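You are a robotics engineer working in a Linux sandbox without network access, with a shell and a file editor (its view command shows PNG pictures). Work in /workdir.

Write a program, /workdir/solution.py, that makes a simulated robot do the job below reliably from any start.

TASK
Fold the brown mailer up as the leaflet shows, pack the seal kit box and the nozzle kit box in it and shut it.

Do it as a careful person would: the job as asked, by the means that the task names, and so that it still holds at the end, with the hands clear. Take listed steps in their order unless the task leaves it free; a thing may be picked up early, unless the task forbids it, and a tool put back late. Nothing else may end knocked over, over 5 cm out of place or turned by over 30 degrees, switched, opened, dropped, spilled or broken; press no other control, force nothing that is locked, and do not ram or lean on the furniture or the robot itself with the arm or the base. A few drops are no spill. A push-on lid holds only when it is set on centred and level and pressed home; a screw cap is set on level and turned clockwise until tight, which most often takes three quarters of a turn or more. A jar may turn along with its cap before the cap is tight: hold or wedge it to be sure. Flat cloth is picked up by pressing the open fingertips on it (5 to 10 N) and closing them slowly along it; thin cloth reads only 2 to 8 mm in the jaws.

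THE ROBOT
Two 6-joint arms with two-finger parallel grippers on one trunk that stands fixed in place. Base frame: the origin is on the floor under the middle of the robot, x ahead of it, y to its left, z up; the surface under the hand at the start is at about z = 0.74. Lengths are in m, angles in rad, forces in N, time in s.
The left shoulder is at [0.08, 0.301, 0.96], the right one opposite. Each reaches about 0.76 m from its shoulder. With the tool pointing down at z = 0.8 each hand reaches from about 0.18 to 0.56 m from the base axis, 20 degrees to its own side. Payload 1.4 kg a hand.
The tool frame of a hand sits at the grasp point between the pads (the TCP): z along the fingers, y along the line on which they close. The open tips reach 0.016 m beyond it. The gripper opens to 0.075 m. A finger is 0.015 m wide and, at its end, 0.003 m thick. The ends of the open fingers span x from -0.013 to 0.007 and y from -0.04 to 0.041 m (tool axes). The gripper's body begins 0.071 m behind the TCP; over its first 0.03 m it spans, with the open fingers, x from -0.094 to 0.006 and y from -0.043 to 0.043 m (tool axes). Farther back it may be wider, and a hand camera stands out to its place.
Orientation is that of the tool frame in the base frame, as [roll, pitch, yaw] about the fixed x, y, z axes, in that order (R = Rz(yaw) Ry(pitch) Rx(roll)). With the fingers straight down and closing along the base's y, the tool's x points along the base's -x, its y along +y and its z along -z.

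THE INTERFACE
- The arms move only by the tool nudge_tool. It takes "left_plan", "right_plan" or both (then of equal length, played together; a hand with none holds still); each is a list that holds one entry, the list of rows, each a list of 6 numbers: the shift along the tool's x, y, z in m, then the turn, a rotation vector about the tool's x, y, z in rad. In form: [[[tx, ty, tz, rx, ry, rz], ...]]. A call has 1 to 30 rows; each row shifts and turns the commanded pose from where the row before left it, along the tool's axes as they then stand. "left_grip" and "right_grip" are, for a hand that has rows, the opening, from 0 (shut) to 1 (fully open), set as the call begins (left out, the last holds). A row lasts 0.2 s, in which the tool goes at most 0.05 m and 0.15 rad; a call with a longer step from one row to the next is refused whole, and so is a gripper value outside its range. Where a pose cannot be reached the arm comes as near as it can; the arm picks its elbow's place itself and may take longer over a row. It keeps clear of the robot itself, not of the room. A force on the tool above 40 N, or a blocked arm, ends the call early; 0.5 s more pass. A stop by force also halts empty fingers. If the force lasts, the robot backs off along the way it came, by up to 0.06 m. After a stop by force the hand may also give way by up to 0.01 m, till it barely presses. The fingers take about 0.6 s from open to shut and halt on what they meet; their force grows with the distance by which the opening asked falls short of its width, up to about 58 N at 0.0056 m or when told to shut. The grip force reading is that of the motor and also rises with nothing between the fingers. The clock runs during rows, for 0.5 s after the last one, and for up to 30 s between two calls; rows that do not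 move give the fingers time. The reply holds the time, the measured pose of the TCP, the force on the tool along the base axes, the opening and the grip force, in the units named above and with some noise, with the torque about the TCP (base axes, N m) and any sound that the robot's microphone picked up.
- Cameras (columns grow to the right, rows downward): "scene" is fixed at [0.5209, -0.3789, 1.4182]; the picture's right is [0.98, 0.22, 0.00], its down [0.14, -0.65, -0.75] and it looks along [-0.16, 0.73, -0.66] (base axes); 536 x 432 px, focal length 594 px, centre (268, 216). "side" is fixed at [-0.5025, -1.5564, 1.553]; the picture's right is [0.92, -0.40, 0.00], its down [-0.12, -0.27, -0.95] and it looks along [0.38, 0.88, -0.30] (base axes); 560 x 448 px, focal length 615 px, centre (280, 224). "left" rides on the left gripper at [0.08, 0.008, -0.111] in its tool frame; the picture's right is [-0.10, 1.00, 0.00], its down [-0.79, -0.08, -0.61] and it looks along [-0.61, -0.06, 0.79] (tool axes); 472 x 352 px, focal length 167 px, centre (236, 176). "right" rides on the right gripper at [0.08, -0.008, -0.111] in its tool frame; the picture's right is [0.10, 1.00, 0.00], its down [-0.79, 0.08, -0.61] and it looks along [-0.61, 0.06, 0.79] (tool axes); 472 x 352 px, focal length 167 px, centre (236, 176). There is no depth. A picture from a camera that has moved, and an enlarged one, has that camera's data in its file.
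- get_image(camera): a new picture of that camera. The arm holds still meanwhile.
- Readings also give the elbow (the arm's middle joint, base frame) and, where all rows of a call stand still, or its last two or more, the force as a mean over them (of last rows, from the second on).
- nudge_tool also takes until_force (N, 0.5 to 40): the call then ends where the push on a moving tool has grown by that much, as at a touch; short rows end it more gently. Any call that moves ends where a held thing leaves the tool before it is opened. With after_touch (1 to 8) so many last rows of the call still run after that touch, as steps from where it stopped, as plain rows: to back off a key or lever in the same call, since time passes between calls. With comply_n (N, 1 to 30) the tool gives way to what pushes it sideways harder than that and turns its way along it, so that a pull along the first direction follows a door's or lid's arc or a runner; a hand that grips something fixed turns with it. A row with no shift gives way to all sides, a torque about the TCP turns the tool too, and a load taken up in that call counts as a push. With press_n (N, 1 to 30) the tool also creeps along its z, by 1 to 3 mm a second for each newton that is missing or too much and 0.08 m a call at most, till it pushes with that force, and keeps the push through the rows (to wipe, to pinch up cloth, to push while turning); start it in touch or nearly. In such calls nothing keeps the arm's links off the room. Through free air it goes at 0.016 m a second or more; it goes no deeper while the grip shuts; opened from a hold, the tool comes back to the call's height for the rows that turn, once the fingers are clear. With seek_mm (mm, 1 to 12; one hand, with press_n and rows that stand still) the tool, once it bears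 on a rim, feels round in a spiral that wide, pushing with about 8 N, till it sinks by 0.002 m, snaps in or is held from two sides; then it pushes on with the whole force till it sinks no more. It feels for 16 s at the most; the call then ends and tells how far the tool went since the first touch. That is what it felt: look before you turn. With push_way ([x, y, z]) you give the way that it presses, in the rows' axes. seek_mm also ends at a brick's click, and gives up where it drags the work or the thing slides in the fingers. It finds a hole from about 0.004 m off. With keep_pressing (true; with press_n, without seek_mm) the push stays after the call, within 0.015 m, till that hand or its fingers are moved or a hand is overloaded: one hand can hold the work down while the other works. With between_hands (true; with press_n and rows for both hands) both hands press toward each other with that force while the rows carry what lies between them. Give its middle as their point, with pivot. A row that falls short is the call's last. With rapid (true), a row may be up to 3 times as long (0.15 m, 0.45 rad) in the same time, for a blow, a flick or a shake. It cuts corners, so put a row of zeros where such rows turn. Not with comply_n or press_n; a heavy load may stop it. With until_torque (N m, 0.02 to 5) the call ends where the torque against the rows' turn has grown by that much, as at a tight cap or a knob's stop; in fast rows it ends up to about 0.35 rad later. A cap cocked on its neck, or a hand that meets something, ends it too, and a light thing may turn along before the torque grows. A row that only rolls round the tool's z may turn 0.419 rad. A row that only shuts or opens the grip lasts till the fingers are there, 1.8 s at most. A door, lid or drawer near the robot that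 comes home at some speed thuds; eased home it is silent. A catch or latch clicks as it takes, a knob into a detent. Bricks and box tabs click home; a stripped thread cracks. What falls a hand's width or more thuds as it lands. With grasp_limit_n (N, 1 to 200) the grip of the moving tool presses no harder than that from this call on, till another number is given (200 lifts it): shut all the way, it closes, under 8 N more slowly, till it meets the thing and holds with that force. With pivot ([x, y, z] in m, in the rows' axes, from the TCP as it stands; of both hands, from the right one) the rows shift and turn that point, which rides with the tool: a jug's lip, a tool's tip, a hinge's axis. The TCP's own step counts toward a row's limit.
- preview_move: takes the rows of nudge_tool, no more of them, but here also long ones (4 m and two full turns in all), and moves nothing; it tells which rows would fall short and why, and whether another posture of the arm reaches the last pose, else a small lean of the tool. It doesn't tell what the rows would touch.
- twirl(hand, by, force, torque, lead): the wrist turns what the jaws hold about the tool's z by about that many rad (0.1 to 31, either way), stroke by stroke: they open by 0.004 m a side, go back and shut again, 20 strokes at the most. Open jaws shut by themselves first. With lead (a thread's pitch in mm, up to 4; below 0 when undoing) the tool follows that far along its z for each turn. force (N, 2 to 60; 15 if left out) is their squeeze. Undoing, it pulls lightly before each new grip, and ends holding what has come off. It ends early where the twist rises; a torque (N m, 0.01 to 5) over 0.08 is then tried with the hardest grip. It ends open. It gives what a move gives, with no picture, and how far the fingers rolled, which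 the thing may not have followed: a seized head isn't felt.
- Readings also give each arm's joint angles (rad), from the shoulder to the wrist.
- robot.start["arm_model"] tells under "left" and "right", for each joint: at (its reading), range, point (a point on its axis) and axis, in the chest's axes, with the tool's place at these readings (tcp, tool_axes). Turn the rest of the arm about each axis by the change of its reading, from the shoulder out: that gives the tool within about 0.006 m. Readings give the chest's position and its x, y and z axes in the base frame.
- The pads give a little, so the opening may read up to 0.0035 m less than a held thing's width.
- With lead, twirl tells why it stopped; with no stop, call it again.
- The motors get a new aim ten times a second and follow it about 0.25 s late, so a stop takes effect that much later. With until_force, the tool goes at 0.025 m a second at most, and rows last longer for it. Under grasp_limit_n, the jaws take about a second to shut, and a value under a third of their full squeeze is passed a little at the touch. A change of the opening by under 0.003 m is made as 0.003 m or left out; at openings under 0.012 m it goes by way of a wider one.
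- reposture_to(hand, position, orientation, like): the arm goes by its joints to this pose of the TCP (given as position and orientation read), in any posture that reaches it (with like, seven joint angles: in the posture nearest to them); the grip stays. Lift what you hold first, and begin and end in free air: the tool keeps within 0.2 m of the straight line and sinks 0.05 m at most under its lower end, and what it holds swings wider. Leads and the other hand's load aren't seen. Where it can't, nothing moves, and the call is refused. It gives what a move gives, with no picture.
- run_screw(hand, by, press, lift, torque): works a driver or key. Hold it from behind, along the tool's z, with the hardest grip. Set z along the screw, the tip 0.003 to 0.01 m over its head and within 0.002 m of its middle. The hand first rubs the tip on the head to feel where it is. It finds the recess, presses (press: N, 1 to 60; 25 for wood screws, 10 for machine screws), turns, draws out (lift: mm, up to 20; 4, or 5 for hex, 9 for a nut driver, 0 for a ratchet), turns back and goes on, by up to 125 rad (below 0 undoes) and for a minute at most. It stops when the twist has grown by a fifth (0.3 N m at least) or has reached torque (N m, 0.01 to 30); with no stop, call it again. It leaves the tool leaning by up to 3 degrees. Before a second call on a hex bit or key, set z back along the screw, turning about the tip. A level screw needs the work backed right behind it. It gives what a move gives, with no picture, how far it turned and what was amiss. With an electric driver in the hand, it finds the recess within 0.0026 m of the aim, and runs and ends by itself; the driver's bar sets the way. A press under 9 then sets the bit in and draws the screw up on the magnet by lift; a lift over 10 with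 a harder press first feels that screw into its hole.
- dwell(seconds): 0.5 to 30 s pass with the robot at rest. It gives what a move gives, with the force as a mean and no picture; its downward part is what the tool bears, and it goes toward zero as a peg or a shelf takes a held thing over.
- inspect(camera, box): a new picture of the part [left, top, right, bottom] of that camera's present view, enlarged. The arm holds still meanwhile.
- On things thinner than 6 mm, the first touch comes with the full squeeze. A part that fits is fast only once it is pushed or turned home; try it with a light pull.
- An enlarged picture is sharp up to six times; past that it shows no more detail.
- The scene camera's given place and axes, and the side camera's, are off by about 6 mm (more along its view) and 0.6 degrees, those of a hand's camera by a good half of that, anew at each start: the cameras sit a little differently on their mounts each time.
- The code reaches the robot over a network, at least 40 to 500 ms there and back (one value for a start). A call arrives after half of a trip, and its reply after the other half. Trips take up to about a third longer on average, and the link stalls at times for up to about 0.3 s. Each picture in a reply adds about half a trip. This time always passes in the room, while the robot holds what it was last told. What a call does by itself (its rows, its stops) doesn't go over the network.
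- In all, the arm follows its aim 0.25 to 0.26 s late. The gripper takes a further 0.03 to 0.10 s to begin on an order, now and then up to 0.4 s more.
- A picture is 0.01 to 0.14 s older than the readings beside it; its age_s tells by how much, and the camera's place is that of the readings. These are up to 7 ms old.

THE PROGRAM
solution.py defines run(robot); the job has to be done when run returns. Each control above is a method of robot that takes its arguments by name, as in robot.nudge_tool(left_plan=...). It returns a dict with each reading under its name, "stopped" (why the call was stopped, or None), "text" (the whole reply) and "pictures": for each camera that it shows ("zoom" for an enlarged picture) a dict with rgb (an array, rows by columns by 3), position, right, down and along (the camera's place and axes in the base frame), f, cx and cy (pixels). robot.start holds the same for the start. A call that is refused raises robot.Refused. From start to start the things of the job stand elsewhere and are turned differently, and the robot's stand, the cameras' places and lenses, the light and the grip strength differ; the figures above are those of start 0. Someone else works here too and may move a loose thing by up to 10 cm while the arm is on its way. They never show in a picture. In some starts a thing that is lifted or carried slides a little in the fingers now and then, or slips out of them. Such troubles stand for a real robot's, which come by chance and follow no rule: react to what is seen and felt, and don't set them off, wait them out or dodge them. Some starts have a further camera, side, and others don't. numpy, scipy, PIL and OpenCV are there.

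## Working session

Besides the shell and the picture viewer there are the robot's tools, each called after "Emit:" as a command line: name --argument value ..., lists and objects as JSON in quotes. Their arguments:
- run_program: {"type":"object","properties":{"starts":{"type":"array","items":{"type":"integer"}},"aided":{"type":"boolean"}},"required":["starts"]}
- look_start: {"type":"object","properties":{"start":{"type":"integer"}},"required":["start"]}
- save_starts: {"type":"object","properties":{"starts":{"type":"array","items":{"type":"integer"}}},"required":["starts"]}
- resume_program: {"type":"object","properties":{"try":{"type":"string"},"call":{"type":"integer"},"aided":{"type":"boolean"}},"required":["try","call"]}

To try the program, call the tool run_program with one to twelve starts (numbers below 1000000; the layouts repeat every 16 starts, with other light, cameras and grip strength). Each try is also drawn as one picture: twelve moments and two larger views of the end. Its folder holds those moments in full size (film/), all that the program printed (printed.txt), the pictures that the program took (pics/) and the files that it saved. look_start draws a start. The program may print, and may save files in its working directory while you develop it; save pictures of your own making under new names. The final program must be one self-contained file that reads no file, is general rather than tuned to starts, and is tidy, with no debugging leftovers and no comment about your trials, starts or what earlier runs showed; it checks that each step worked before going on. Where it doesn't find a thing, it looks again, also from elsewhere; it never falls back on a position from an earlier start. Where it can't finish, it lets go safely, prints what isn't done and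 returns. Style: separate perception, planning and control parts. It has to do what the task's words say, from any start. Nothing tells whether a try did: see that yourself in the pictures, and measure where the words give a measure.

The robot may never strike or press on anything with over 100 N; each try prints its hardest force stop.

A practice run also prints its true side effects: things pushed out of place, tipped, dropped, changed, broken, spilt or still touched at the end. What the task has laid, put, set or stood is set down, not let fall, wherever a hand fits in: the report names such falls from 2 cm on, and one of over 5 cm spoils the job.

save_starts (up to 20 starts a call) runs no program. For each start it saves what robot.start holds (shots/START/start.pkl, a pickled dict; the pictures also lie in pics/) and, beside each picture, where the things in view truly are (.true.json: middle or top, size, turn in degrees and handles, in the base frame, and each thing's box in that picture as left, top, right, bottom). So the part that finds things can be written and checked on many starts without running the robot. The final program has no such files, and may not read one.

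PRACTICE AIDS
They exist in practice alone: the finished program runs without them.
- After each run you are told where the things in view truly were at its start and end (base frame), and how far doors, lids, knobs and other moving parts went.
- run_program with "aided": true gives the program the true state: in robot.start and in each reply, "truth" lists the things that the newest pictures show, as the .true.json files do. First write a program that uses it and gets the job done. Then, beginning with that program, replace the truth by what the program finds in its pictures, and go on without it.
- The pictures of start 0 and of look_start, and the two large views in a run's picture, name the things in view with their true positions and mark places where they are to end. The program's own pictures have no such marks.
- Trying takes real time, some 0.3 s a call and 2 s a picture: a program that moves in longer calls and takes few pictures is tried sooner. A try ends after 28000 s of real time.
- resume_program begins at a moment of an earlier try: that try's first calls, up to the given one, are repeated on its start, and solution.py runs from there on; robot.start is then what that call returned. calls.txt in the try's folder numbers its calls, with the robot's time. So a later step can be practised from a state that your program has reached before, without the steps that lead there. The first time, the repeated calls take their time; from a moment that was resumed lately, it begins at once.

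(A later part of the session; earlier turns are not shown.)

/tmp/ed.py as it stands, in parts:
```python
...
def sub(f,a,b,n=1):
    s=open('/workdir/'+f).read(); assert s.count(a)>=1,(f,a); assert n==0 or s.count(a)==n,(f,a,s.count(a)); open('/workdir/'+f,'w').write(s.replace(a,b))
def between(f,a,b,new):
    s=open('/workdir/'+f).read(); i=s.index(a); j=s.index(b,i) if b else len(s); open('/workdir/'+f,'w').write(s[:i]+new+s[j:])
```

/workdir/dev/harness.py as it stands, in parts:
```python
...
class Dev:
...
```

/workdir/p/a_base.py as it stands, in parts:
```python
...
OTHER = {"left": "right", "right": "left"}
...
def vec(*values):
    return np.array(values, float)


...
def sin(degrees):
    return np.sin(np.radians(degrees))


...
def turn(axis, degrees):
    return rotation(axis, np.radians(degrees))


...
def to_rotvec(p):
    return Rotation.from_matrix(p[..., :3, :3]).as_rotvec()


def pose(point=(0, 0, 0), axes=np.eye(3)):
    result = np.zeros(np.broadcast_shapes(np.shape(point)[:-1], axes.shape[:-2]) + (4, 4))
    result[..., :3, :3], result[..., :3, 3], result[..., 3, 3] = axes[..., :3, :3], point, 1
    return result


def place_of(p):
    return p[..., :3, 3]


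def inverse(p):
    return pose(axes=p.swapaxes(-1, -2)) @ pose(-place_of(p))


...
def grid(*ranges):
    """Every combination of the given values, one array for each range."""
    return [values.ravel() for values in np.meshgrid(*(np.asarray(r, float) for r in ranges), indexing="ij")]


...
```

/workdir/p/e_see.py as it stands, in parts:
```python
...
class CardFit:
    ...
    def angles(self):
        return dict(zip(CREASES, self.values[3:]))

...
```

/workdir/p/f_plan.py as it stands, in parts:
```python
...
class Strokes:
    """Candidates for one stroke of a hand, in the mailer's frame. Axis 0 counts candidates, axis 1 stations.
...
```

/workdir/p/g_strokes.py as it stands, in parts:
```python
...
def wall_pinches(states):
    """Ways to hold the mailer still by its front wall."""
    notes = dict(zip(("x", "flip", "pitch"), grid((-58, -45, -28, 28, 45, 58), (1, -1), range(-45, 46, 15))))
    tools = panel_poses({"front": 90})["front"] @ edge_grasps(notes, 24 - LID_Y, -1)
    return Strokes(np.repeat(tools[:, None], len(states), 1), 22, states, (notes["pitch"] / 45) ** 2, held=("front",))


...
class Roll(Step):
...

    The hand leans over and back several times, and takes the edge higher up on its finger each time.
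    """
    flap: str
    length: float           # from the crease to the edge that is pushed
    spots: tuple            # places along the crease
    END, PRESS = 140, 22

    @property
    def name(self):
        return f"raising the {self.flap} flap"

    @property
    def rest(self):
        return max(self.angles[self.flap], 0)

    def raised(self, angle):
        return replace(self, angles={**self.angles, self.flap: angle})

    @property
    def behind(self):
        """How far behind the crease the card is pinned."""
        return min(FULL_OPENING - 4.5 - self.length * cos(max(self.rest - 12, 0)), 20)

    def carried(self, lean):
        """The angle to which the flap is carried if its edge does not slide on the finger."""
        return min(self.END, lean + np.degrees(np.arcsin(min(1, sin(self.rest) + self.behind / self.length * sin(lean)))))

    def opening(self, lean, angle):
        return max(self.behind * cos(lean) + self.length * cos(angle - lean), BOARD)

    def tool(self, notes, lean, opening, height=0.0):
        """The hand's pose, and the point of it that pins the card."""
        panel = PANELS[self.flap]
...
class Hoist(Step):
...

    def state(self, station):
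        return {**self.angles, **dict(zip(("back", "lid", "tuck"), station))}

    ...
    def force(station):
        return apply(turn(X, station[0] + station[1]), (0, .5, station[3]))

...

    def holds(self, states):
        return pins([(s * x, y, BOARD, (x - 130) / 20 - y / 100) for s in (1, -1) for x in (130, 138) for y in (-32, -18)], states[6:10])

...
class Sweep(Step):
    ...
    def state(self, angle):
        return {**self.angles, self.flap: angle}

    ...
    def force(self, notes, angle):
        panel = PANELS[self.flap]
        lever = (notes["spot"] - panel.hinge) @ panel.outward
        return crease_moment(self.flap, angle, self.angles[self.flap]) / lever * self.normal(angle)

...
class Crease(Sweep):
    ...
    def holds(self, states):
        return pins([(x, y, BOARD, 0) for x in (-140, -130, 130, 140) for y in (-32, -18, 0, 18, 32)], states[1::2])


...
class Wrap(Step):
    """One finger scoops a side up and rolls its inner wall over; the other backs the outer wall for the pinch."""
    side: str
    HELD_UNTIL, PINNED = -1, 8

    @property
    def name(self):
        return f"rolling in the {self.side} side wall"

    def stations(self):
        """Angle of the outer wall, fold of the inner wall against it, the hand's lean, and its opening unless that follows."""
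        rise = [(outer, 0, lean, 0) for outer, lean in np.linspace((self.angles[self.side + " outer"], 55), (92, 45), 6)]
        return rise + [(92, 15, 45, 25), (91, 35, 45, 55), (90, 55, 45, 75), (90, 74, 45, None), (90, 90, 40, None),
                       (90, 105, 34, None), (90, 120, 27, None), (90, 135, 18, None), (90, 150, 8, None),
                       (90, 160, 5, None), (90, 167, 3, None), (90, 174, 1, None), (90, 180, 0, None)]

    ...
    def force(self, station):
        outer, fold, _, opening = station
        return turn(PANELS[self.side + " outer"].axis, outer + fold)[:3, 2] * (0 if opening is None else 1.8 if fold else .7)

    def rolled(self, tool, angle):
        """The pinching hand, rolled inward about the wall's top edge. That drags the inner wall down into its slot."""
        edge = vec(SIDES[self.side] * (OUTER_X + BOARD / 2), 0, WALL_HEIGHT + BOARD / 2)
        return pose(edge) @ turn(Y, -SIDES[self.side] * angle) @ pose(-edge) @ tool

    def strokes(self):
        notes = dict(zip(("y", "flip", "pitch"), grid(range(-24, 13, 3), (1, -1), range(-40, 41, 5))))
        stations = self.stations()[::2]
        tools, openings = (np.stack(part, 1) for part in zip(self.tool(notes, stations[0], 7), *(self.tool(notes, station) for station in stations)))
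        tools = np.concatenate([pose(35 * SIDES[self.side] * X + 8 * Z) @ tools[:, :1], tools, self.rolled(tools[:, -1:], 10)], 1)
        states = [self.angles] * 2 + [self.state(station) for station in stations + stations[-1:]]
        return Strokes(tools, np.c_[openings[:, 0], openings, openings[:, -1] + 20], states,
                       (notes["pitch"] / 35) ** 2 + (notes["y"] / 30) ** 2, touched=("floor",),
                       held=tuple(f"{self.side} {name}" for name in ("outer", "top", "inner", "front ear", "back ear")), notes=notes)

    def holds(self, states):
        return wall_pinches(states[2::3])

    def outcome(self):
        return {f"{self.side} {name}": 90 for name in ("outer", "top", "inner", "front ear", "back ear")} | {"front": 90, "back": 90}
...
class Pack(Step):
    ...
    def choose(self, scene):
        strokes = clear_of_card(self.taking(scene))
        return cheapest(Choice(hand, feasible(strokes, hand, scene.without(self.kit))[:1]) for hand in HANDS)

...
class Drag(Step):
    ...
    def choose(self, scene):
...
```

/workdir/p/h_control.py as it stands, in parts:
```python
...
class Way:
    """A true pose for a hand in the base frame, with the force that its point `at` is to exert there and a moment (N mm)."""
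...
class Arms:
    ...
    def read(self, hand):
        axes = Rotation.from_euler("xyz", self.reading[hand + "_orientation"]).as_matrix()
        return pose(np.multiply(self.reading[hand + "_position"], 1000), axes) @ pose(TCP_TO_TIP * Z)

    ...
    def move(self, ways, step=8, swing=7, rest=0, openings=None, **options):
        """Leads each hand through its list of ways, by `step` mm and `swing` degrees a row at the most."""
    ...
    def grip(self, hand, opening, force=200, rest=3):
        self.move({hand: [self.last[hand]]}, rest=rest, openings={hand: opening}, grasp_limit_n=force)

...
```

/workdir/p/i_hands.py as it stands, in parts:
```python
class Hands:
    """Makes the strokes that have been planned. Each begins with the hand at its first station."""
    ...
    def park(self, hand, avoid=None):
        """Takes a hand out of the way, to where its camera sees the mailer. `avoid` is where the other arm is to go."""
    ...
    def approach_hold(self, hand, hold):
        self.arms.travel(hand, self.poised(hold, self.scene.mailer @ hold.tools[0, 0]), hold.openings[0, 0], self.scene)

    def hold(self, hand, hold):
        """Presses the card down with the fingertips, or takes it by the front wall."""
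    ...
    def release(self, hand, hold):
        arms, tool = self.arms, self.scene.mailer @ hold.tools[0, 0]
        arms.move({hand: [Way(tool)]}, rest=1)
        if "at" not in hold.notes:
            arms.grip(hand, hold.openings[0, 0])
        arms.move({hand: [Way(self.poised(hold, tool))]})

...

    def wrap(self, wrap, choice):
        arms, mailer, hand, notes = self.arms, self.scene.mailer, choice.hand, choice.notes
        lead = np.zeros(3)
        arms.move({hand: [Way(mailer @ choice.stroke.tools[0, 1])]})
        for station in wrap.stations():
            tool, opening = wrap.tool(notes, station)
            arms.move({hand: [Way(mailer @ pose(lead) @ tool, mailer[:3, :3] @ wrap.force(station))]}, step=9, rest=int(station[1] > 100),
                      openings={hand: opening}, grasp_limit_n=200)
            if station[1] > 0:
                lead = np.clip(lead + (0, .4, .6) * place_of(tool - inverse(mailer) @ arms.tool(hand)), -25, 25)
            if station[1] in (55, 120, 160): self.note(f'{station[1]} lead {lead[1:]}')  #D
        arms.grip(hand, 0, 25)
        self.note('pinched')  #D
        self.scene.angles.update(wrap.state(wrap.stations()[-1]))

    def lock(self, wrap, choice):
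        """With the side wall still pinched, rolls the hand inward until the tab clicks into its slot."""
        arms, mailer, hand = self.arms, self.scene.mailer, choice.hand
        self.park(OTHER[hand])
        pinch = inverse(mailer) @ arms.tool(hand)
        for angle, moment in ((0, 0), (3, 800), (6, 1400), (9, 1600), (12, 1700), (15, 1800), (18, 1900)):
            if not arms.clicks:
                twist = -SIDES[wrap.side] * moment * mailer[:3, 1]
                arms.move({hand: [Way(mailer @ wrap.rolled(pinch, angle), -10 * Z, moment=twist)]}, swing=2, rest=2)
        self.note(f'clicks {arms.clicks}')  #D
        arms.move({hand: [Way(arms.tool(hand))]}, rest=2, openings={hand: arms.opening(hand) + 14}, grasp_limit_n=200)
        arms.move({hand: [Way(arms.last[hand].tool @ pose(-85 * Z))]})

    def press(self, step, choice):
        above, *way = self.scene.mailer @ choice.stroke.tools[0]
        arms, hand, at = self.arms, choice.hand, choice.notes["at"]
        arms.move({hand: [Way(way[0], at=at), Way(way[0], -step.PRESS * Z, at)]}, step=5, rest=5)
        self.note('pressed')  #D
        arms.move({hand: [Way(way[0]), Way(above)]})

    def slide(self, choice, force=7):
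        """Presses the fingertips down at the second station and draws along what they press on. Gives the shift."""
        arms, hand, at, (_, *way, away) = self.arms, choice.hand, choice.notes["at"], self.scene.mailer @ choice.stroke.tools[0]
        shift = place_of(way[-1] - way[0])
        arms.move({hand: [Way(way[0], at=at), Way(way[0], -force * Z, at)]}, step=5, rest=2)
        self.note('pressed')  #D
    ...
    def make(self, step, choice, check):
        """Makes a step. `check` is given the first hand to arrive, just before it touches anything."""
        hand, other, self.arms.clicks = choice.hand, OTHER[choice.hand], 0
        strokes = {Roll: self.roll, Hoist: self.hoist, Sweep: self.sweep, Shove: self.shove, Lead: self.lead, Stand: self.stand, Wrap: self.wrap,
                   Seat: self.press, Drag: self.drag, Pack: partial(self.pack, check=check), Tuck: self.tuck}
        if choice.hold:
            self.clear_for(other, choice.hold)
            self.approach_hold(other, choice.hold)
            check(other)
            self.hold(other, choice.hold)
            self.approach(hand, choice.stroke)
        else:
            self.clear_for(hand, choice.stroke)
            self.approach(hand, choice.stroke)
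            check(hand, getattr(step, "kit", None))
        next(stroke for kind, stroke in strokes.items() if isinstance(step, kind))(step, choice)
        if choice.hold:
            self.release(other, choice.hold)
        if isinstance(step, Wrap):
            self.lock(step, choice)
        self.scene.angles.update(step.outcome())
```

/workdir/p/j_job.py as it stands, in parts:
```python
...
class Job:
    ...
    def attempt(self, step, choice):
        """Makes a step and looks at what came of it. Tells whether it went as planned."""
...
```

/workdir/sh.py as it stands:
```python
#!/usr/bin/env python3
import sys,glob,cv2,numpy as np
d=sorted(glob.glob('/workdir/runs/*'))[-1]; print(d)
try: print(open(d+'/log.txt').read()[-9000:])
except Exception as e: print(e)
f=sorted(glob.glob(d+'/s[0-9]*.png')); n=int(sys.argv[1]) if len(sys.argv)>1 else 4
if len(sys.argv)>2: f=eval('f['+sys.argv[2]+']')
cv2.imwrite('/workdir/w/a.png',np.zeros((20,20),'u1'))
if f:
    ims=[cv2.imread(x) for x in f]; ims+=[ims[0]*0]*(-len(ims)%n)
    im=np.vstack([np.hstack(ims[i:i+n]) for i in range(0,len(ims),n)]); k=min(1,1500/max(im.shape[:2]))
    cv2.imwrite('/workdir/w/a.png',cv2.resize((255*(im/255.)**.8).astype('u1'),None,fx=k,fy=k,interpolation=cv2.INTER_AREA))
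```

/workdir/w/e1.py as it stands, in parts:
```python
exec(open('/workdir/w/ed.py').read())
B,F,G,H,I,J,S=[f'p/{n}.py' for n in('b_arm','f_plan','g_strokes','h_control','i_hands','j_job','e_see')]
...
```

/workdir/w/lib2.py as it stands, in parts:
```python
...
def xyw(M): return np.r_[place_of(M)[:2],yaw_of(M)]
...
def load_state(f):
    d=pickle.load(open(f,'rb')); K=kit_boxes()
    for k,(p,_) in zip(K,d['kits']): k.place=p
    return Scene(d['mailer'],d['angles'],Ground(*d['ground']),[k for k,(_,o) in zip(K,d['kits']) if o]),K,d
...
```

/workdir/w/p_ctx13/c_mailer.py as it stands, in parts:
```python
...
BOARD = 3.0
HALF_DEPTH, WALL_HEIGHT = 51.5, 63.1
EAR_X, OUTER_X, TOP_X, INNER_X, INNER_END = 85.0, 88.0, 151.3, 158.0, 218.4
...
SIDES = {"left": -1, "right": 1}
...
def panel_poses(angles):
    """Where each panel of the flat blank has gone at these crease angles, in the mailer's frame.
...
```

```bash
cd /workdir && cp -r p w/p_ctx14 && cat > w/e2.py <<'E'
exec(open('/workdir/w/ed.py').read())
between('p/i_hands.py','    def wrap(self, wrap, choice):','    def press(self, step, choice):','''    def wrap(self, wrap, choice):
        arms, mailer, hand, notes = self.arms, self.scene.mailer, choice.hand, choice.notes
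        lead, other = np.zeros(3), OTHER[hand]
        arms.move({hand: [Way(mailer @ choice.stroke.tools[0, 1])]})
        for station in wrap.stations():
            tool, opening = wrap.tool(notes, station)
            arms.move({hand: [Way(mailer @ pose(lead) @ tool, mailer[:3, :3] @ wrap.force(station))]}, step=9, rest=int(station[1] > 100),
                      openings={hand: opening}, grasp_limit_n=200)
            if station[1] > 0:
                lead = np.clip(lead + (0, .4, .6) * place_of(tool - inverse(mailer) @ arms.tool(hand)), -25, 25)
            if station[1] in (55, 120, 160): self.note(f'{station[1]} lead {lead[1:]}')  #D
        arms.grip(hand, 0, 25)
        self.note('pinched')  #D
        self.scene.angles.update(wrap.state(wrap.stations()[-1]))
        for _ in range(3):
            if not arms.clicks:
                self.pinch_again(hand, mailer @ pose(wrap.HIGHER * Z) @ tool)
            if not arms.clicks:
                self.release(other, choice.hold)
                self.park(other)
                self.lock(wrap, hand)
                self.approach_hold(other, choice.hold)
                self.hold(other, choice.hold)
        arms.move({hand: [Way(arms.tool(hand))]}, rest=3, openings={hand: 38}, grasp_limit_n=200)
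        self.note('opened')  #D
        arms.move({hand: [Way(arms.last[hand].tool @ pose(-85 * Z))]})
        self.note('left')  #D

    def pinch_again(self, hand, tool):
        """Eases the grip on a side wall, creeps to this pose and takes the wall anew."""
        arms, aim = self.arms, tool
        arms.move({hand: [Way(arms.tool(hand))]}, rest=2, openings={hand: 16}, grasp_limit_n=200)
        for _ in range(3):
            arms.move({hand: [Way(aim)]}, rest=1)
            aim = pose(.8 * place_of(tool - arms.tool(hand))) @ aim
        arms.grip(hand, 0, 25, rest=6)
        self.note('again')  #D

    def lock(self, wrap, hand):
        """Rolls the hand that pinches a side wall inward, with its jaws giving way, until the tab clicks into its slot."""
        arms, mailer = self.arms, self.scene.mailer
        pinch, twist = arms.tool(hand), -SIDES[wrap.side] * 1400 * mailer[:3, 1]
        arms.move({hand: [Way(pinch, -10 * Z), Way(pinch, -18 * Z, moment=twist)]}, rest=2)
        self.note('loaded')  #D
        for angle in (5.5, 9, 12.5, 16):
            if not arms.clicks:
                tool, opening = wrap.rolled(inverse(mailer) @ pinch, angle)
                arms.move({hand: [Way(mailer @ tool, -18 * Z, moment=twist)]}, swing=2, rest=2, openings={hand: opening - 2.5}, grasp_limit_n=200)
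                self.note(f'rolled {angle} clicks {arms.clicks}')  #D
        arms.move({hand: [Way(pinch, -8 * Z), Way(pinch)]}, swing=4, rest=1)
        self.note('unrolled')  #D

''')
sub('p/i_hands.py','''        if isinstance(step, Wrap):
            self.lock(step, choice)
''','')
between('p/g_strokes.py','    def rolled(self, tool, angle):','    def holds(self, states):\n        return wall_pinches(states[2::3])','''    def rolled(self, tool, angle):
        """The pinching hand's pose and opening, rolled inward about the wall's top edge. That drags the inner wall down."""
        s, gain = SIDES[self.side], 54 * sin(angle)
        edge = vec(s * (OUTER_X + BOARD / 2), 0, WALL_HEIGHT + BOARD / 2)
        return pose(edge) @ turn(Y, -s * angle) @ pose(-edge - s * gain / 2 * X) @ tool, INNER_X - TOP_X + BOARD + gain

    def strokes(self):
        notes = dict(zip(("y", "flip", "pitch"), grid(range(-24, 13, 3), (1, -1), range(-40, 41, 5))))
        stations, outward = self.stations()[::2], SIDES[self.side] * X
        tools, openings = (list(part) for part in zip(*(self.tool(notes, station) for station in stations)))
        near = pose(18 * outward) @ tools[0] if self.sprung else self.tool(notes, stations[0], 7)[0]
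        far = near @ pose(-70 * Z) if self.sprung else pose(35 * outward + 8 * Z) @ near
        states = [self.angles] * 2 + [self.state(station) for station in stations + stations[-1:]]
        states = [{**state, "lid": state["lid"] + 5} for state in states]       # a brush against the lid would tip the back wall over
        return Strokes(np.stack([far, near, *tools, self.rolled(tools[-1], 12)[0]], 1), np.stack(openings[:1] * 2 + openings + [openings[-1] + 20], 1),
                       states, (notes["pitch"] / 35) ** 2 + (notes["y"] / 30) ** 2, touched=("floor",),
                       held=tuple(f"{self.side} {name}" for name in ("outer", "top", "inner", "front ear", "back ear")), notes=notes)

''')
between('p/g_strokes.py','    def stations(self):\n        """Angle of the outer wall','    def state(self, station):\n        top','''    @property
    def fold(self):
        return max(self.angles[self.side + " top"] + self.angles[self.side + " inner"], 0)

    @property
    def sprung(self):
        """Whether the side has been rolled before. The open hand then takes it between both fingers."""
        return self.fold > 60

    def stations(self):
        """Angle of the outer wall, fold of the inner wall against it, the hand's lean, and its opening unless that follows."""
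        rise = [(outer, self.fold, lean, 0) for outer, lean in np.linspace((self.angles[self.side + " outer"], 55), (92, 45), 6)]
        over = [station for station in ((92, 15, 45, 25), (91, 35, 45, 55), (90, 55, 45, 75)) if station[1] > self.fold]
        down = [(90, fold, lean, None) for fold, lean in ((74, 45), (90, 40), (105, 34), (120, 27), (135, 18), (150, 8),
                                                          (160, 5), (167, 3), (174, 1), (180, 0))]
        return down if self.sprung else rise + over + down

''')
sub('p/g_strokes.py','''    HELD_UNTIL, PINNED = -1, 8
''','''    HELD_UNTIL, PINNED = -1, 8
    HIGHER = 6              # how much higher up the wall is pinched the second time, so that the fingertips can go down with it
''')
sub('p/g_strokes.py','stations, outward = self.stations()[::2], SIDES[self.side] * X','stations, outward = self.stations()[:-1:2] + self.stations()[-1:], SIDES[self.side] * X')
sub('p/g_strokes.py','(0 if opening is None else 1.8 if fold else .7)','(0 if opening is None else 1.8 if opening else .7)')
sub('p/i_hands.py','''            if station[1] > 0:
''','''            if opening > 0:
''')
sub('p/g_strokes.py','len(states), 1), 22, states, (notes["pitch"] / 45) ** 2, held=("front",))','len(states), 1), 28, states, (notes["pitch"] / 45) ** 2, held=("front",))')
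E
python3 w/e2.py && cat > dev/t3.py <<'E'
def main(j):
    Dev.watch=("rolling",); Dev.side=False
    n=Hands.note
    def note(self,lab):
        if '120' not in lab: n(self,lab+f" z={(inverse(self.scene.mailer)@self.arms.tool('left'))[2,3]:.1f} c{self.arms.clicks}")
    Hands.note=note
    s=Wrap('left',angles=dict(j.scene.angles)); j.attempt(s,s.choose(j.scene))
E
cat > w/x1.py <<'E'
exec(open('/workdir/w/lib2.py').read())
for s in (35,36,38,41,43,46):
    sc,K,d=load_state(f'/workdir/runs/080_start{s}/12.st')
    out=[]
    for extra in ((),(52,42,70),(40,20,20)):
        for side in SIDES:
            w=Wrap(side,angles={**sc.angles,**dict(zip((side+' outer',side+' top',side+' inner'),extra))}); c=w.choose(sc)
            out.append(f"{side[0]}:{c.hand[0]} {c.cost:.1f} y{c.notes['y']:.0f} p{c.notes['pitch']:.0f}" if c else 'none')
        out.append('|')
    print(s,xyw(sc.mailer).round(),*out)
E
python3 w/x1.py; ./b.py t3 runs/080_start43/12.st
```

```text
35 [ 424.  -42. -103.] l:l 3.4 y-6 p-30 r:r 3.0 y-6 p-30 | l:l 3.4 y-6 p-30 r:r 3.1 y-6 p-30 | l:l 3.4 y-6 p-30 r:r 3.0 y-6 p-30 |
36 [365. 220. -91.] l:l 2.9 y-15 p-25 r:r 6.8 y-3 p-30 | l:l 3.4 y-15 p-25 r:r 7.9 y-3 p-30 | l:l 2.9 y-15 p-25 r:r 6.7 y-3 p-30 |
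38 [ 460. -189.  -81.] none r:r 4.6 y6 p-35 | none r:r 3.4 y9 p-35 | none r:r 3.8 y-12 p-25 |
41 [379. -79. -91.] l:l 2.5 y-12 p-25 r:r 2.6 y-12 p-25 | l:l 2.8 y-3 p-30 r:r 3.0 y-3 p-30 | l:l 2.5 y-12 p-25 r:r 2.6 y-12 p-25 |
43 [449. -83. -92.] l:l 2.8 y0 p-30 r:r 2.4 y-12 p-25 | l:l 3.0 y0 p-30 r:r 3.6 y-12 p-25 | l:l 2.8 y0 p-30 r:r 2.4 y-12 p-25 |
46 [418. -64. -98.] l:l 2.8 y-3 p-30 r:r 2.6 y-3 p-30 | l:l 2.8 y-3 p-30 r:r 2.7 y-3 p-30 | l:l 2.8 y-3 p-30 r:r 2.6 y-3 p-30 |
```

Emit:
resume_program --try "runs/080_start43" --call 395 --aided true

```text
start 43: the program ran to its end; ended at 1108 s after 140 calls; force stops 0; side effects: none; picture: runs/082_start43/film.png
truly, at the start (base frame, m): brown mailer middle [0.449, -0.105, 0.741], turned -113.0 degrees; seal kit box middle [0.654, 0.118, 0.75], turned -130.0 degrees; brown mailer inside top [0.452, -0.107, 0.743], turned -113.0 degrees; nozzle kit box middle [0.352, -0.377, 0.75], turned -75.0 degrees; inlet valve middle [0.337, -0.525, 0.753], turned -85.0 degrees; inlet valve middle [0.295, -0.483, 0.753], turned -110.0 degrees; leaflet middle [0.411, -0.733, 0.873], turned -135.0 degrees; inlet valve middle [0.252, -0.441, 0.753], turned -135.0 degrees; port cap middle [0.124, -0.473, 0.751], turned -135.0 degrees; port cap middle [0.168, -0.429, 0.751], turned -135.0 degrees; port cap middle [0.211, -0.385, 0.751], turned -135.0 degrees; brown mailer right inner wall middle [0.376, -0.279, 0.741], turned to -0.0 degrees (shut 90.0, open 0.0); brown mailer right wall top middle [0.389, -0.248, 0.741], turned to -0.0 degrees (shut 90.0, open 0.0); brown mailer right outer wall middle [0.403, -0.216, 0.741], turned to -0.0 degrees (shut 90.0, open 0.0)
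truly, at the end (base frame, m): brown mailer middle [0.458, -0.08, 0.741], turned -93.0 degrees; seal kit box middle [0.654, 0.118, 0.75], turned -130.0 degrees; brown mailer inside top [0.462, -0.081, 0.743], turned -93.0 degrees; nozzle kit box middle [0.352, -0.377, 0.75], turned -75.0 degrees; inlet valve middle [0.295, -0.483, 0.753], turned -110.0 degrees; inlet valve middle [0.337, -0.525, 0.753], turned -85.0 degrees; inlet valve middle [0.252, -0.441, 0.753], turned -135.0 degrees; port cap middle [0.211, -0.385, 0.751], turned -135.0 degrees; brown mailer right inner wall middle [0.447, -0.263, 0.775], turned to 0.6 degrees (shut 90.0, open 0.0); port cap middle [0.168, -0.429, 0.751], turned -135.0 degrees; brown mailer right wall top middle [0.449, -0.231, 0.763], turned to 0.5 degrees (shut 90.0, open 0.0); brown mailer right lid wing middle [0.52, -0.184, 0.853], turned to 0.3 degrees (shut 90.0, open 0.0); brown mailer left wall top middle [0.465, 0.046, 0.795], turned to 42.4 degrees (shut 90.0, open 0.0); port cap middle [0.124, -0.473, 0.751], turned -135.0 degrees; brown mailer right outer wall middle [0.451, -0.198, 0.752], turned to 19.1 degrees (shut 90.0, open 0.0); brown mailer left inner wall middle [0.463, 0.017, 0.806], turned to 69.6 degrees (shut 90.0, open 0.0)
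truly, parts that move: brown mailer right inner wall turns from 90 (shut) to 0 (open) degrees: -0 at the start, -0 to 1.2 on the way, 0.6 at the end; brown mailer right wall top turns from 90 (shut) to 0 (open) degrees: -0 at the start, -0 to 1.2 on the way, 0.5 at the end; brown mailer right outer wall turns from 90 (shut) to 0 (open) degrees: -0 at the start, -0 to 20.9 on the way, 19.1 at the end; brown mailer left inner wall turns from 90 (shut) to 0 (open) degrees: 0.7 at the start, 0.7 to 116.4 on the way, 69.6 at the end; brown mailer right lid wing turns from 90 (shut) to 0 (open) degrees: 0.3 at the start, 0.3 to 0.3 on the way, 0.3 at the end; brown mailer left wall top turns from 90 (shut) to 0 (open) degrees: 1 at the start, 1 to 78.3 on the way, 42.4 at the end; brown mailer right front ear turns from 90 (shut) to 0 (open) degrees: 93.2 at the start, 93 to 93.2 on the way, 93 at the end; brown mailer front wall turns from 90 (shut) to 0 (open) degrees: 88.6 at the start, 87.6 to 91.6 on the way, 88.7 at the end
```

```bash
cd /workdir && ./sh.py 5 | sed -e 's/  */ /g' | cut -c1-230
```

```text
/workdir/runs/082_start43
STEP rolling in the left side wall left 2.8 y=0.0 flip=-1.0 pitch=-30.0
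 check 0.83 419 [-0.1 -0.1 0.1]
 [415] 55 lead [-1.5 -6. ] z=72.8 c0 L err[3.6 2.6 7.2] w74.9 R err[ 4.6 -4.9 -5.5] w2.7 dM=[-0.5 -4.5 -0.6] front=92 lo=90 lt=39 li=13
 [423] 160 lead [-12.2 -13. ] z=8.7 c0 L err[ 1.7 12.6 12.2] w28.9 R err[ 4.9 -5.1 -5.5] w2.7 dM=[ 0.5 -4.1 -1.1] front=91 back=86 lfe=89 lbe=89 lo=89 lt=76 li=86
 [428] pinched z=5.5 c0 L err[1.1 6.3 6.1] w8.7 R err[ 5. -5.2 -5.5] w2.7 dM=[ 0.6 -4.6 -0.8] front=91 back=86 lfe=90 lbe=90 lo=90 lt=69 li=111
 [434] again z=16.0 c0 L err[ 1. -5.5 -1.7] w8.4 R err[ 5. -5.1 -5.5] w2.7 dM=[ 0.6 -4.2 -1. ] front=91 back=86 lfe=90 lbe=90 lo=90 lt=65 li=115
 [441] loaded z=12.0 c0 L err[-0.9 -4.7 -4.5] w8.4 dM=[ 0.2 -3.8 -1.3] front=91 back=86 lfe=90 lbe=90 lo=90 lt=66 li=114
 [443] rolled 5.5 clicks 0 z=2.9 c0 L err[-12.6 -16.5 -13.2] w13.7 dM=[-13. -10.7 -2. ] front=91 back=85 lfe=90 lbe=90 lo=90 lt=67 li=113
 [445] rolled 9 clicks 0 z=3.6 c0 L err[-13.1 -15.8 -12.3] w17.9 dM=[-13.1 -10.4 -2.2] front=91 back=85 lfe=90 lbe=90 lo=90 lt=67 li=113
 [447] rolled 12.5 clicks 0 z=5.4 c0 L err[-15.6 -14.3 -10.2] w21.7 dM=[-14.4 -10.7 -2.3] front=90 back=85 lfe=90 lbe=90 lo=90 lt=66 li=114
 [449] rolled 16 clicks 0 z=6.5 c0 L err[-15.7 -15. -8.8] w25.1 dM=[-15.8 -10.7 -2.7] back=85 lfe=90 lbe=90 lo=90 lt=66 li=114
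 ! 450 stopped in row 4 (left hand): the held thing left the tool; the commanded pose is now the measured one
 [452] unrolled z=8.0 c0 L err[-8.9 -6.8 -8.5] w22.0 dM=[-16.2 -5. -2.6] back=84 lfe=89 lbe=89 lo=89 lt=64 li=105
 [463] again z=11.9 c0 L err[-27.6 -12.6 -13.1] w9.9 R err[1.4 1. 2.3] w2.7 dM=[-11.8 3.4 -1.4] back=83 lfe=90 lbe=90 lo=90 lt=67 li=113
 [470] loaded z=4.7 c0 L err[ -1.9 -10.5 -9.8] w8.7 dM=[ 5.5 0.8 -0.7] back=83 lfe=90 lbe=90 lo=90 lt=66 li=114
 [472] rolled 5.5 clicks 0 z=2.1 c0 L err[ -4.9 -12.9 -11.4] w13.7 dM=[ 1.8 -0.1 -1.1] back=83 lfe=90 lbe=90 lo=90 lt=66 li=114
 [474] rolled 9 clicks 0 z=3.9 c0 L err[ -7.7 -11.6 -8.9] w18.2 dM=[ 0.4 -0. -1.5] back=83 lfe=90 lbe=90 lo=90 lt=66 li=114
 [476] rolled 12.5 clicks 0 z=4.6 c0 L err[ -8.9 -11.9 -7.5] w22.0 dM=[-1.2 -0.3 -1.9] back=83 lfe=90 lbe=90 lo=90 lt=67 li=113
 [478] rolled 16 clicks 0 z=5.8 c0 L err[-10.7 -11.3 -5.6] w25.5 dM=[-2.8 -0.8 -2.1] back=83 lfe=90 lbe=90 lo=90 lt=64 li=116
 ! 479 stopped in row 4 (left hand): the held thing left the tool; the commanded pose is now the measured one
 [481] unrolled z=7.0 c0 L err[-6.3 -5.7 -7.6] w21.7 dM=[-5.1 2.4 -2.2] back=83 lfe=89 lbe=89 lo=89 lt=65 li=105
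 [492] again z=12.4 c0 L err[-10. -14.8 -11.2] w8.7 R err[1.4 1.5 0.3] w2.7 dM=[-4.2 3.5 -1. ] back=82 lfe=90 lbe=90 lo=90 lt=66 li=114
 [499] loaded z=7.7 c0 L err[-1.5 -6.7 -6.5] w8.7 dM=[-0.9 4. -1.1] back=82 lfe=90 lbe=90 lo=90 lt=65 li=115
 [501] rolled 5.5 clicks 0 z=2.3 c0 L err[ -9.4 -16.1 -11.6] w13.3 dM=[-10.4 -1.1 -1.8] back=82 lfe=90 lbe=90 lo=90 lt=66 li=114
 [503] rolled 9 clicks 0 z=2.8 c0 L err[ -9.9 -15. -10.9] w16.7 dM=[-10.4 -0.7 -1.8] back=82 lfe=90 lbe=90 lo=90 lt=66 li=114
 [505] rolled 12.5 clicks 0 z=4.5 c0 L err[-12.1 -14.3 -9. ] w21.7 dM=[-12.1 -1.3 -2. ] back=82 lfe=90 lbe=90 lo=90 lt=66 li=114 rbe=86
 [507] rolled 16 clicks 0 z=5.2 c0 L err[-13.8 -14.6 -8.1] w24.7 dM=[-13.8 -1.9 -2.5] back=82 lfe=90 lbe=90 lo=90 lt=63 li=116 rbe=86
 ! 508 stopped in row 3 (left hand): the held thing left the tool; the commanded pose is now the measured one
 [510] unrolled z=7.1 c0 L err[-6.5 -7.2 -7.1] w21.7 dM=[-13.8 2.1 -2.5] back=82 lfe=89 lbe=89 lo=89 lt=63 li=106 rbe=86
 [517] opened z=6.2 c0 L err[ 2. -1.6 -1. ] w37.6 R err[0.8 1. 1.1] w2.7 dM=[-13.7 2.9 -0.6] back=81 lfe=89 lbe=89 lo=89 lt=60 li=98 rbe=86 ri=1
 [519] left z=78.5 c0 L err[-2.4 -3.2 -5.6] w37.6 R err[0.6 0.8 1.1] w2.7 dM=[-14.8 1.8 -0. ] lfe=89 lbe=88 lo=52 lt=42 li=70 rbe=86 ri=1
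 look24 [529] t=230 ag=0.86/759 dM=[-14.4 2.5 -0.2] back=82 lfe=90 lbe=90 lo=52 lt=90 li=98 ERR [ 0.3 0.4 -0. ] lt+48 li+28
 look25 [532] t=233 ag=0.90/775 dM=[-0.1 -0. -0. ] li=18 ERR [ 0.2 0.4 -0. ] lt+48 li-51
 fit_kit seal kit box [641.6 134.1 52. ] [95.3 0. ]
 fit_kit seal kit box [641.9 133.8 52. ] [96.1]
took 235.5
```

```bash
cd /workdir && cat > w/e3.py <<'E'
exec(open('/workdir/w/ed.py').read())
between('p/i_hands.py','    def lock(self, wrap, hand):','    def press(self, step, choice):','''    def lock(self, wrap, hand):
        """Rolls the hand that pinches a side wall inward against its own grip, until the tab clicks into its slot."""
        arms, mailer = self.arms, self.scene.mailer
        pinch = arms.tool(hand)
        for angle, moment in ((0, 0), (3, 800), (7, 1300), (11, 1500), (15, 1600), (19, 1700)):
            if not arms.clicks:
                twist = -SIDES[wrap.side] * moment * mailer[:3, 1]
                arms.move({hand: [Way(mailer @ wrap.rolled(inverse(mailer) @ pinch, angle), -15 * Z, moment=twist)]}, swing=2, rest=2)
                self.note(f'rolled {angle} clicks {arms.clicks} g{arms.reading[hand+"_grasp_force"]} roll {np.degrees(to_rotvec(inverse(mailer)@arms.tool(hand)@inverse(pinch)@mailer))}')  #D
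        arms.move({hand: [Way(pinch, -8 * Z), Way(pinch)]}, swing=4, rest=1)
        self.note('unrolled')  #D

''')
sub('p/i_hands.py','arms.grip(hand, 0, 25, rest=6)','arms.grip(hand, 0, 18, rest=6)')
between('p/g_strokes.py','    def rolled(self, tool, angle):','    def strokes(self):\n        notes = dict(zip(("y", "flip"','''    def rolled(self, tool, angle):
        """The pinching hand, rolled inward about the wall's top edge. That drags the inner wall down into its slot."""
        edge = vec(SIDES[self.side] * (OUTER_X + BOARD / 2), 0, WALL_HEIGHT + BOARD / 2)
        return pose(edge) @ turn(Y, -SIDES[self.side] * angle) @ pose(-edge) @ tool

''')
sub('p/g_strokes.py','self.rolled(tools[-1], 12)[0]','self.rolled(tools[-1], 12)')
sub('p/g_strokes.py','''    """Ways to hold the mailer still by its front wall."""''','''    """Ways to hold the mailer still by its front wall. The wall must not lean inward, or the side walls would catch on it."""''')
sub('p/g_strokes.py','tools = panel_poses({"front": 90})["front"] @ edge_grasps','tools = panel_poses({"front": 87.5})["front"] @ edge_grasps')
E
python3 w/e3.py; sed -i "s/if '120' not in lab: n/n/" dev/t3.py; ./b.py t3 runs/080_start43/12.st
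```

```text
(no output)
```

Emit:
resume_program --try "runs/080_start43" --call 395 --aided true

```text
start 43: the program ran to its end; ended at 984 s after 58 calls; force stops 0; side effects: none; picture: runs/083_start43/film.png
truly, at the start (base frame, m): brown mailer middle [0.449, -0.105, 0.741], turned -113.0 degrees; seal kit box middle [0.654, 0.118, 0.75], turned -130.0 degrees; brown mailer inside top [0.452, -0.107, 0.743], turned -113.0 degrees; nozzle kit box middle [0.352, -0.377, 0.75], turned -75.0 degrees; inlet valve middle [0.337, -0.525, 0.753], turned -85.0 degrees; inlet valve middle [0.295, -0.483, 0.753], turned -110.0 degrees; leaflet middle [0.411, -0.733, 0.873], turned -135.0 degrees; inlet valve middle [0.252, -0.441, 0.753], turned -135.0 degrees; port cap middle [0.124, -0.473, 0.751], turned -135.0 degrees; port cap middle [0.168, -0.429, 0.751], turned -135.0 degrees; port cap middle [0.211, -0.385, 0.751], turned -135.0 degrees; brown mailer right inner wall middle [0.376, -0.279, 0.741], turned to -0.0 degrees (shut 90.0, open 0.0); brown mailer right wall top middle [0.389, -0.248, 0.741], turned to -0.0 degrees (shut 90.0, open 0.0); brown mailer right outer wall middle [0.403, -0.216, 0.741], turned to -0.0 degrees (shut 90.0, open 0.0)
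truly, at the end (base frame, m): brown mailer middle [0.45, -0.094, 0.741], turned -94.0 degrees; seal kit box middle [0.654, 0.118, 0.75], turned -130.0 degrees; brown mailer inside top [0.454, -0.094, 0.743], turned -94.0 degrees; nozzle kit box middle [0.352, -0.377, 0.75], turned -75.0 degrees; inlet valve middle [0.295, -0.483, 0.753], turned -110.0 degrees; inlet valve middle [0.337, -0.525, 0.753], turned -85.0 degrees; inlet valve middle [0.252, -0.441, 0.753], turned -135.0 degrees; brown mailer right inner wall middle [0.437, -0.275, 0.778], turned to 1.1 degrees (shut 90.0, open 0.0); port cap middle [0.211, -0.385, 0.751], turned -135.0 degrees; brown mailer right wall top middle [0.44, -0.244, 0.765], turned to 1.1 degrees (shut 90.0, open 0.0); brown mailer right lid wing middle [0.497, -0.197, 0.854], turned to 0.3 degrees (shut 90.0, open 0.0); port cap middle [0.168, -0.429, 0.751], turned -135.0 degrees; brown mailer right outer wall middle [0.442, -0.211, 0.753], turned to 20.6 degrees (shut 90.0, open 0.0); brown mailer right front ear middle [0.415, -0.175, 0.772], turned to 93.2 degrees (shut 90.0, open 0.0); port cap middle [0.124, -0.473, 0.751], turned -135.0 degrees; brown mailer right back ear middle [0.474, -0.182, 0.772], turned to 86.9 degrees (shut 90.0, open 0.0)
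truly, parts that move: brown mailer right inner wall turns from 90 (shut) to 0 (open) degrees: -0 at the start, -0 to 1.2 on the way, 1.1 at the end; brown mailer right wall top turns from 90 (shut) to 0 (open) degrees: -0 at the start, -0 to 1.2 on the way, 1.1 at the end; brown mailer right outer wall turns from 90 (shut) to 0 (open) degrees: -0 at the start, -0 to 20.9 on the way, 20.6 at the end; brown mailer left inner wall turns from 90 (shut) to 0 (open) degrees: 0.7 at the start, 0.7 to 106.1 on the way, 98.9 at the end; brown mailer right lid wing turns from 90 (shut) to 0 (open) degrees: 0.3 at the start, 0.3 to 0.3 on the way, 0.3 at the end; brown mailer left wall top turns from 90 (shut) to 0 (open) degrees: 1 at the start, 1 to 98.8 on the way, 80.3 at the end; brown mailer right front ear turns from 90 (shut) to 0 (open) degrees: 93.2 at the start, 93.2 to 93.2 on the way, 93.2 at the end; brown mailer front wall turns from 90 (shut) to 0 (open) degrees: 88.6 at the start, 88.5 to 88.9 on the way, 88.9 at the end
```

```bash
cd /workdir && ./sh.py 5 | sed -e 's/  */ /g' | cut -c1-230
```

```text
/workdir/runs/083_start43
STEP rolling in the left side wall left 2.9 y=0.0 flip=-1.0 pitch=-30.0
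 [415] 55 lead [-1.2 -5.7] z=72.9 c0 L err[4. 2.2 6.9] w74.9 R err[ 5.6 -5.1 -5.8] w2.7 dM=[-0.3 -4.7 -0.8] lo=90 lt=39 li=13
 [420] 120 lead [ -9.9 -16.3] z=39.1 c0 L err[ 0.7 14.6 18.1] w49.4 R err[ 5.8 -5.3 -5.7] w2.7 dM=[ 0.5 -3.9 -1.4] back=86 lo=90 lt=97 li=17
 [424] 160 lead [-14.8 -15.4] z=8.6 c0 L err[ 2.5 15.8 14.5] w28.9 R err[ 5.9 -5.3 -5.6] w2.7 dM=[ 0.6 -4. -1.4] back=86 lbe=89 lo=90 lt=98 li=62
 ! 425 stopped in row 2 (left hand): the held thing left the tool; the commanded pose is now the measured one
 [430] pinched z=5.0 c0 L err[2.2 6.3 9. ] w8.7 R err[ 5.7 -4.6 -5.6] w2.3 dM=[ 1.2 -3.5 -1.1] back=86 lfe=90 lbe=90 lo=90 lt=74 li=106
 ! 435 heard: click
 [436] again z=13.8 c1 L err[ 1.4 -3.6 0.5] w9.1 R err[ 5.6 -4.7 -5.5] w2.3 dM=[ 1.1 -3.5 -1.1] lfe=90 lbe=90 lo=90 lt=80 li=100
 [438] opened z=13.5 c1 L err[ 2.2 -1.3 -0.3] w38.0 R err[ 5.6 -4.7 -5.5] w2.3 dM=[ 1.1 -3.5 -1.1] lfe=89 lbe=89 lo=90 lt=80 li=99
 [440] left z=83.5 c1 L err[ 2.6 -1.4 -4.1] w38.0 R err[ 5.6 -4.7 -5.5] w2.3 dM=[ 1.1 -3.8 -0.9] lfe=89 lbe=89 lo=90 lt=80 li=99
 look24 [450] t=83 ag=0.92/751 dM=[-0.5 -4.5 -0.7] lfe=90 lbe=90 lo=90 lt=90 li=90 ERR [-0.1 0.3 0.1] 
 fit_kit seal kit box [641.6 134.1 52. ] [95.1 0. ]
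 fit_kit seal kit box [641.9 133.8 52. ] [95.8]
took 85.72
```

```bash
cd /workdir && sed -n '/STEP folding the left wing/,$p' runs/080_start40/log.txt | grep -v "head pan" | sed -e 's/  */ /g' | cut -c1-170 | head -62; sed -n '/STEP folding the left wing/,$p' runs/080_start46/log.txt | grep -v "head pan" | sed -e 's/  */ /g' | cut -c1-170 | head -40
```

```text
STEP folding the left wing left 0.7 spot=[-119. 156.] follow=0.0
 check 0.84 542 [ 0.3 -0.3 0.1]
 [890] held L err[1.9 5.7 8.4] w0.0 R err[ 0.7 -0.1 2. ] w2.6 
 look58 [901] t=1732 ag=0.90/710 dM=[-0. 0.7 -0.3] lid=2 tuck=-7 lw=94 ERR [ 0.2 0.6 -0. ] 
 saved 21 call 901
STEP folding the right wing right 1.8 spot=[119. 156.] follow=0.0
 [915] held L err[-2.7 -1.5 1.4] w2.6 R err[0.4 6.7 6.9] w0.0 
 look59 [926] t=1801 ag=0.92/684 dM=[ 0.5 -0.9 0.1] rw=97 ERR [0.2 1.1 0.4] 
 saved 22 call 926
 places 4321 3195 tried 1 rough 0.0 best 0.17 shutting the lid
MOVE [375.4 -22. -69.6] [375.4 -22. -69.6]
STEP shutting the lid right 0.2 x=0.0 flip=-1.0 pitch=0.0
 [932] [ 2. -7.] R err[ 0.9 -0.6 4.7] w41.6 
 [933] [ 6 18] R err[-0.3 5.9 7.7] w55.4 
 [934] [ 7 36] R err[0.6 3. 4.9] w55.4 
 [935] [ 8 55] R err[ 2.1 1.6 -0.4] w55.4 
 [936] [11 72] R err[2.1 1.5 4.3] w55.4 
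 [937] [14 88] R err[ 3.5 -0.8 2.9] w55.4 
 [938] [ 17 103] R err[ 3.3 -5.6 -0.3] w55.6 
 [939] [ 20 114] R err[ 3.4 -8.2 0.1] w45.8 
 [940] [ 25 122] R err[ 2.6 -8. 1.8] w39.8 
 [941] [ 35 122] R err[ 2.7 -14.4 -6.3] w39.8 
 [942] [ 45 122] R err[ 2.8 -14.4 -11.6] w39.8 
 ! 943 stopped in row 4 (right hand): the held thing left the tool; the commanded pose is now the measured one
 [944] [ 55 122] R err[ 4.3 -19.9 -16.3] w39.5 
 [945] [ 63 122] R err[ 4.6 -19.5 -19.8] w39.5 
 [946] [ 68 118] R err[ 5.1 -19.1 -19.1] w42.4 
 [947] [ 70 101] R err[ 5.3 -19.3 -15.4] w42.4 
 [948] [ 72 100] R err[ 6.1 -17.7 -13.3] w48.6 
 [949] [75 98] R err[ 4.6 -14.3 -11.2] w54.6 
 [950] [79 96] R err[ 4.4 -11.3 -10.5] w62.4 
 [951] [85 92] R err[ 3.1 -6.2 -5.7] w69.4 
 [952] [92 88] R err[ 3.1 -6. 0.7] w69.4 
 look60 [959] t=1854 ag=0.88/577 dM=[-0.1 7.6 -0.1] lid=56 tuck=31 ERR [-0.1 -0.9 0.1] 
STEP shutting the lid right 1.1 x=0.0 flip=1.0 pitch=0.0
 [969] [56. 31.] L err[-0.5 2.7 1.7] w0.0 R err[-1.3 0.5 2.4] w40.6 
 [970] [56. 80.] L err[-0.4 2.8 1.7] w0.0 R err[-1.3 2.5 1.5] w68.6 
 [971] [46 95] L err[0.2 3.8 1.6] w0.0 R err[-1.5 8.7 6.2] w59.8 
 [972] [ 38 110] L err[0.4 4.7 1.5] w0.0 R err[-0.8 21.5 7.4] w48.6 
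 [973] [ 35 122] L err[0.5 4.6 1.5] w0.0 R err[ 2.9 10. -1.1] w40.6 
 [974] [ 35 122] L err[0.4 4.5 1.5] w0.0 R err[ 6.8 -6.4 -13.5] w40.6 
 [975] [ 45 122] L err[0.4 4.5 1.5] w0.0 R err[ 6.9 -14.4 -18.5] w40.6 
 [976] [ 55 122] L err[0.4 4.5 1.4] w0.0 R err[ 7.6 -21.3 -21.2] w40.6 
 [977] [ 63 122] L err[0.5 4.4 1.4] w0.0 R err[ 8. -24.7 -23.9] w40.6 
 [978] [ 68 118] L err[0.5 4.4 1.4] w0.0 R err[ 8.2 -23.4 -20.8] w40.8 
 [979] [ 70 101] L err[0.5 4.4 1.4] w0.0 R err[ 9.8 -24.7 -19.5] w43.7 
 [980] [ 72 100] L err[0.6 4.3 1.4] w0.0 R err[ 9.8 -23. -16.7] w47.6 
 [981] [75 98] L err[0.6 4.2 1.4] w0.0 R err[ 9.1 -19.4 -14.3] w53.8 
 [982] [79 96] L err[0.6 4.2 1.3] w0.0 R err[ 9. -16.8 -10.3] w61.6 
 [983] [85 92] L err[0.6 4.2 1.3] w0.0 R err[ 8.7 -13.8 -5. ] w69.4 
 [984] [92 88] L err[0.6 4.2 1.3] w0.0 R err[ 8.1 -13.2 1.2] w69.4 
 look61 [995] t=1904 ag=0.91/592 dM=[-0.2 6.9 1.2] ERR [-0.2 0. -0.1] 
STEP shutting the lid right 0.9 x=0.0 flip=1.0 pitch=0.0
 [1004] [55. 32.] L err[-0.7 1.1 3.3] w0.0 R err[-1. 1.3 3.5] w40.8 
 [1005] [55. 80.] L err[-0.6 1.2 3.3] w0.0 R err[-1.4 1.6 2.1] w67.6 
 [1006] [46 95] L err[0.1 2.5 2.9] w0.0 R err[-1.1 7.3 3.8] w59.8 
 [1007] [ 38 110] L err[0.4 3.4 2.4] w0.0 R err[-1.3 8.3 5.8] w49.1 
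 [1008] [ 35 122] L err[0.7 3.8 2.1] w0.0 R err[ 0.8 5.2 -1.8] w40.0 
 [1009] [ 35 122] L err[0.7 3.7 2.1] w0.0 R err[ 3.4 -10.3 -10.8] w40.0 
 [1010] [ 45 122] L err[0.8 3.7 2.1] w0.0 R err[ 6. -20.1 -17.1] w40.0 
 [1011] [ 55 122] L err[0.7 3.6 2.1] w0.0 R err[ 6.9 -23.1 -21.1] w40.0 
 [1012] [ 63 122] L err[0.7 3.6 2. ] w0.0 R err[ 8.7 -26.4 -26.1] w40.0 
STEP folding the left wing left 0.7 spot=[-119. 156.] follow=0.0
 [619] held L err[0.6 5.6 3.1] w0.0 R err[ 3.6 -3.6 -1.5] w2.7 
 look37 [630] t=1358 ag=0.91/764 dM=[-0.4 -2.3 0.3] lw=95 ERR [0.6 0.6 0.3] 
 saved 21 call 630
 places 8018 5985 tried 21 rough 1.79 best 3.14 folding the right wing
MOVE [ 356.8 -14.3 -118. ] [ 300. -40. -100.]
STEP moving the mailer left 0.1 x=28.0 flip=-1.0 pitch=0.0
 [638] part L err[-2. -1.2 -0.7] w2.7 
 [639] part L err[-0.7 -0.8 -0.4] w2.7 
 look38 [648] t=1406 ag=0.91/720 dM=[0.1 0.3 0.9] ERR [ 0.2 0.3 -0.1] 
STEP folding the right wing right 1.8 spot=[119. 156.] follow=0.0
 [662] held L err[-3.4 -3.1 -2.9] w2.7 R err[-2.1 7.8 2.9] w0.0 
 look39 [674] t=1469 ag=0.91/694 dM=[ 0. -1.5 0.2] lid=2 rw=96 ERR [ 0.2 0.4 -0.3] 
 saved 22 call 674
 places 4597 3394 tried 1 rough 1.35 best 1.44 shutting the lid
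MOVE [298.8 -39.9 -98.9] [298.8 -39.9 -98.9]
STEP shutting the lid right 0.1 x=0.0 flip=-1.0 pitch=0.0
 [680] [2. 1.] R err[-1.5 -1.4 1.8] w53.4 
 [681] [ 6 18] R err[-3.6 3.3 6. ] w56.1 
 [682] [ 7 36] R err[-1.2 0.4 2.8] w56.1 
 [683] [ 8 55] R err[-0.2 -2. 0.3] w56.1 
 [684] [11 72] R err[-0.1 -0.8 0.4] w56.1 
 [685] [14 88] R err[ 0.9 -3.5 -2.1] w56.4 
 [686] [ 17 103] R err[ 1.1 -4.3 -2.1] w53.4 
 [687] [ 20 114] R err[ 0.7 -6. -3.3] w45.3 
 [688] [ 25 122] R err[-0.3 -5.9 1.5] w40.8 
 [689] [ 35 122] R err[ 0.8 -9.9 -1.7] w40.8 
 [690] [ 45 122] R err[ 0.5 -10.7 -5.2] w40.5 
 [691] [ 55 122] R err[ 0.6 -9.5 -2.3] w39.9 
 [692] [ 63 122] R err[ 0.6 -10.2 -5.2] w39.3 
 [693] [ 68 118] R err[-0. -9.8 -5.9] w42.3 
 [694] [ 70 101] R err[ 0.7 -10.7 -10.3] w42.3 
 [695] [ 72 100] R err[ 3.1 -11. -9.8] w48.6 
 [696] [75 98] R err[ 3.3 -9.1 -8.4] w54.6 
 [697] [79 96] R err[ 3.3 -7.5 -8.4] w61.5 
 [698] [85 92] R err[ 2.9 -3.5 -6.7] w69.6 
 [699] [92 88] R err[ 2.6 -3.4 -5.3] w69.6 
 look40 [706] t=1521 ag=0.87/550 dM=[ 0.8 -2.8 0.2] lid=85 tuck=88 lw=90 rw=90 ERR [ 0.1 -1.3 0. ] lw-7
 look41 [709] t=1523 ag=0.97/624 dM=[0.1 0.4 0.1] tuck=91 lw=95 rw=96 ERR [ 0.2 -0.9 0.2] 
STEP shutting the lid right 3.3 x=0.0 flip=-1.0 pitch=10.0
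```

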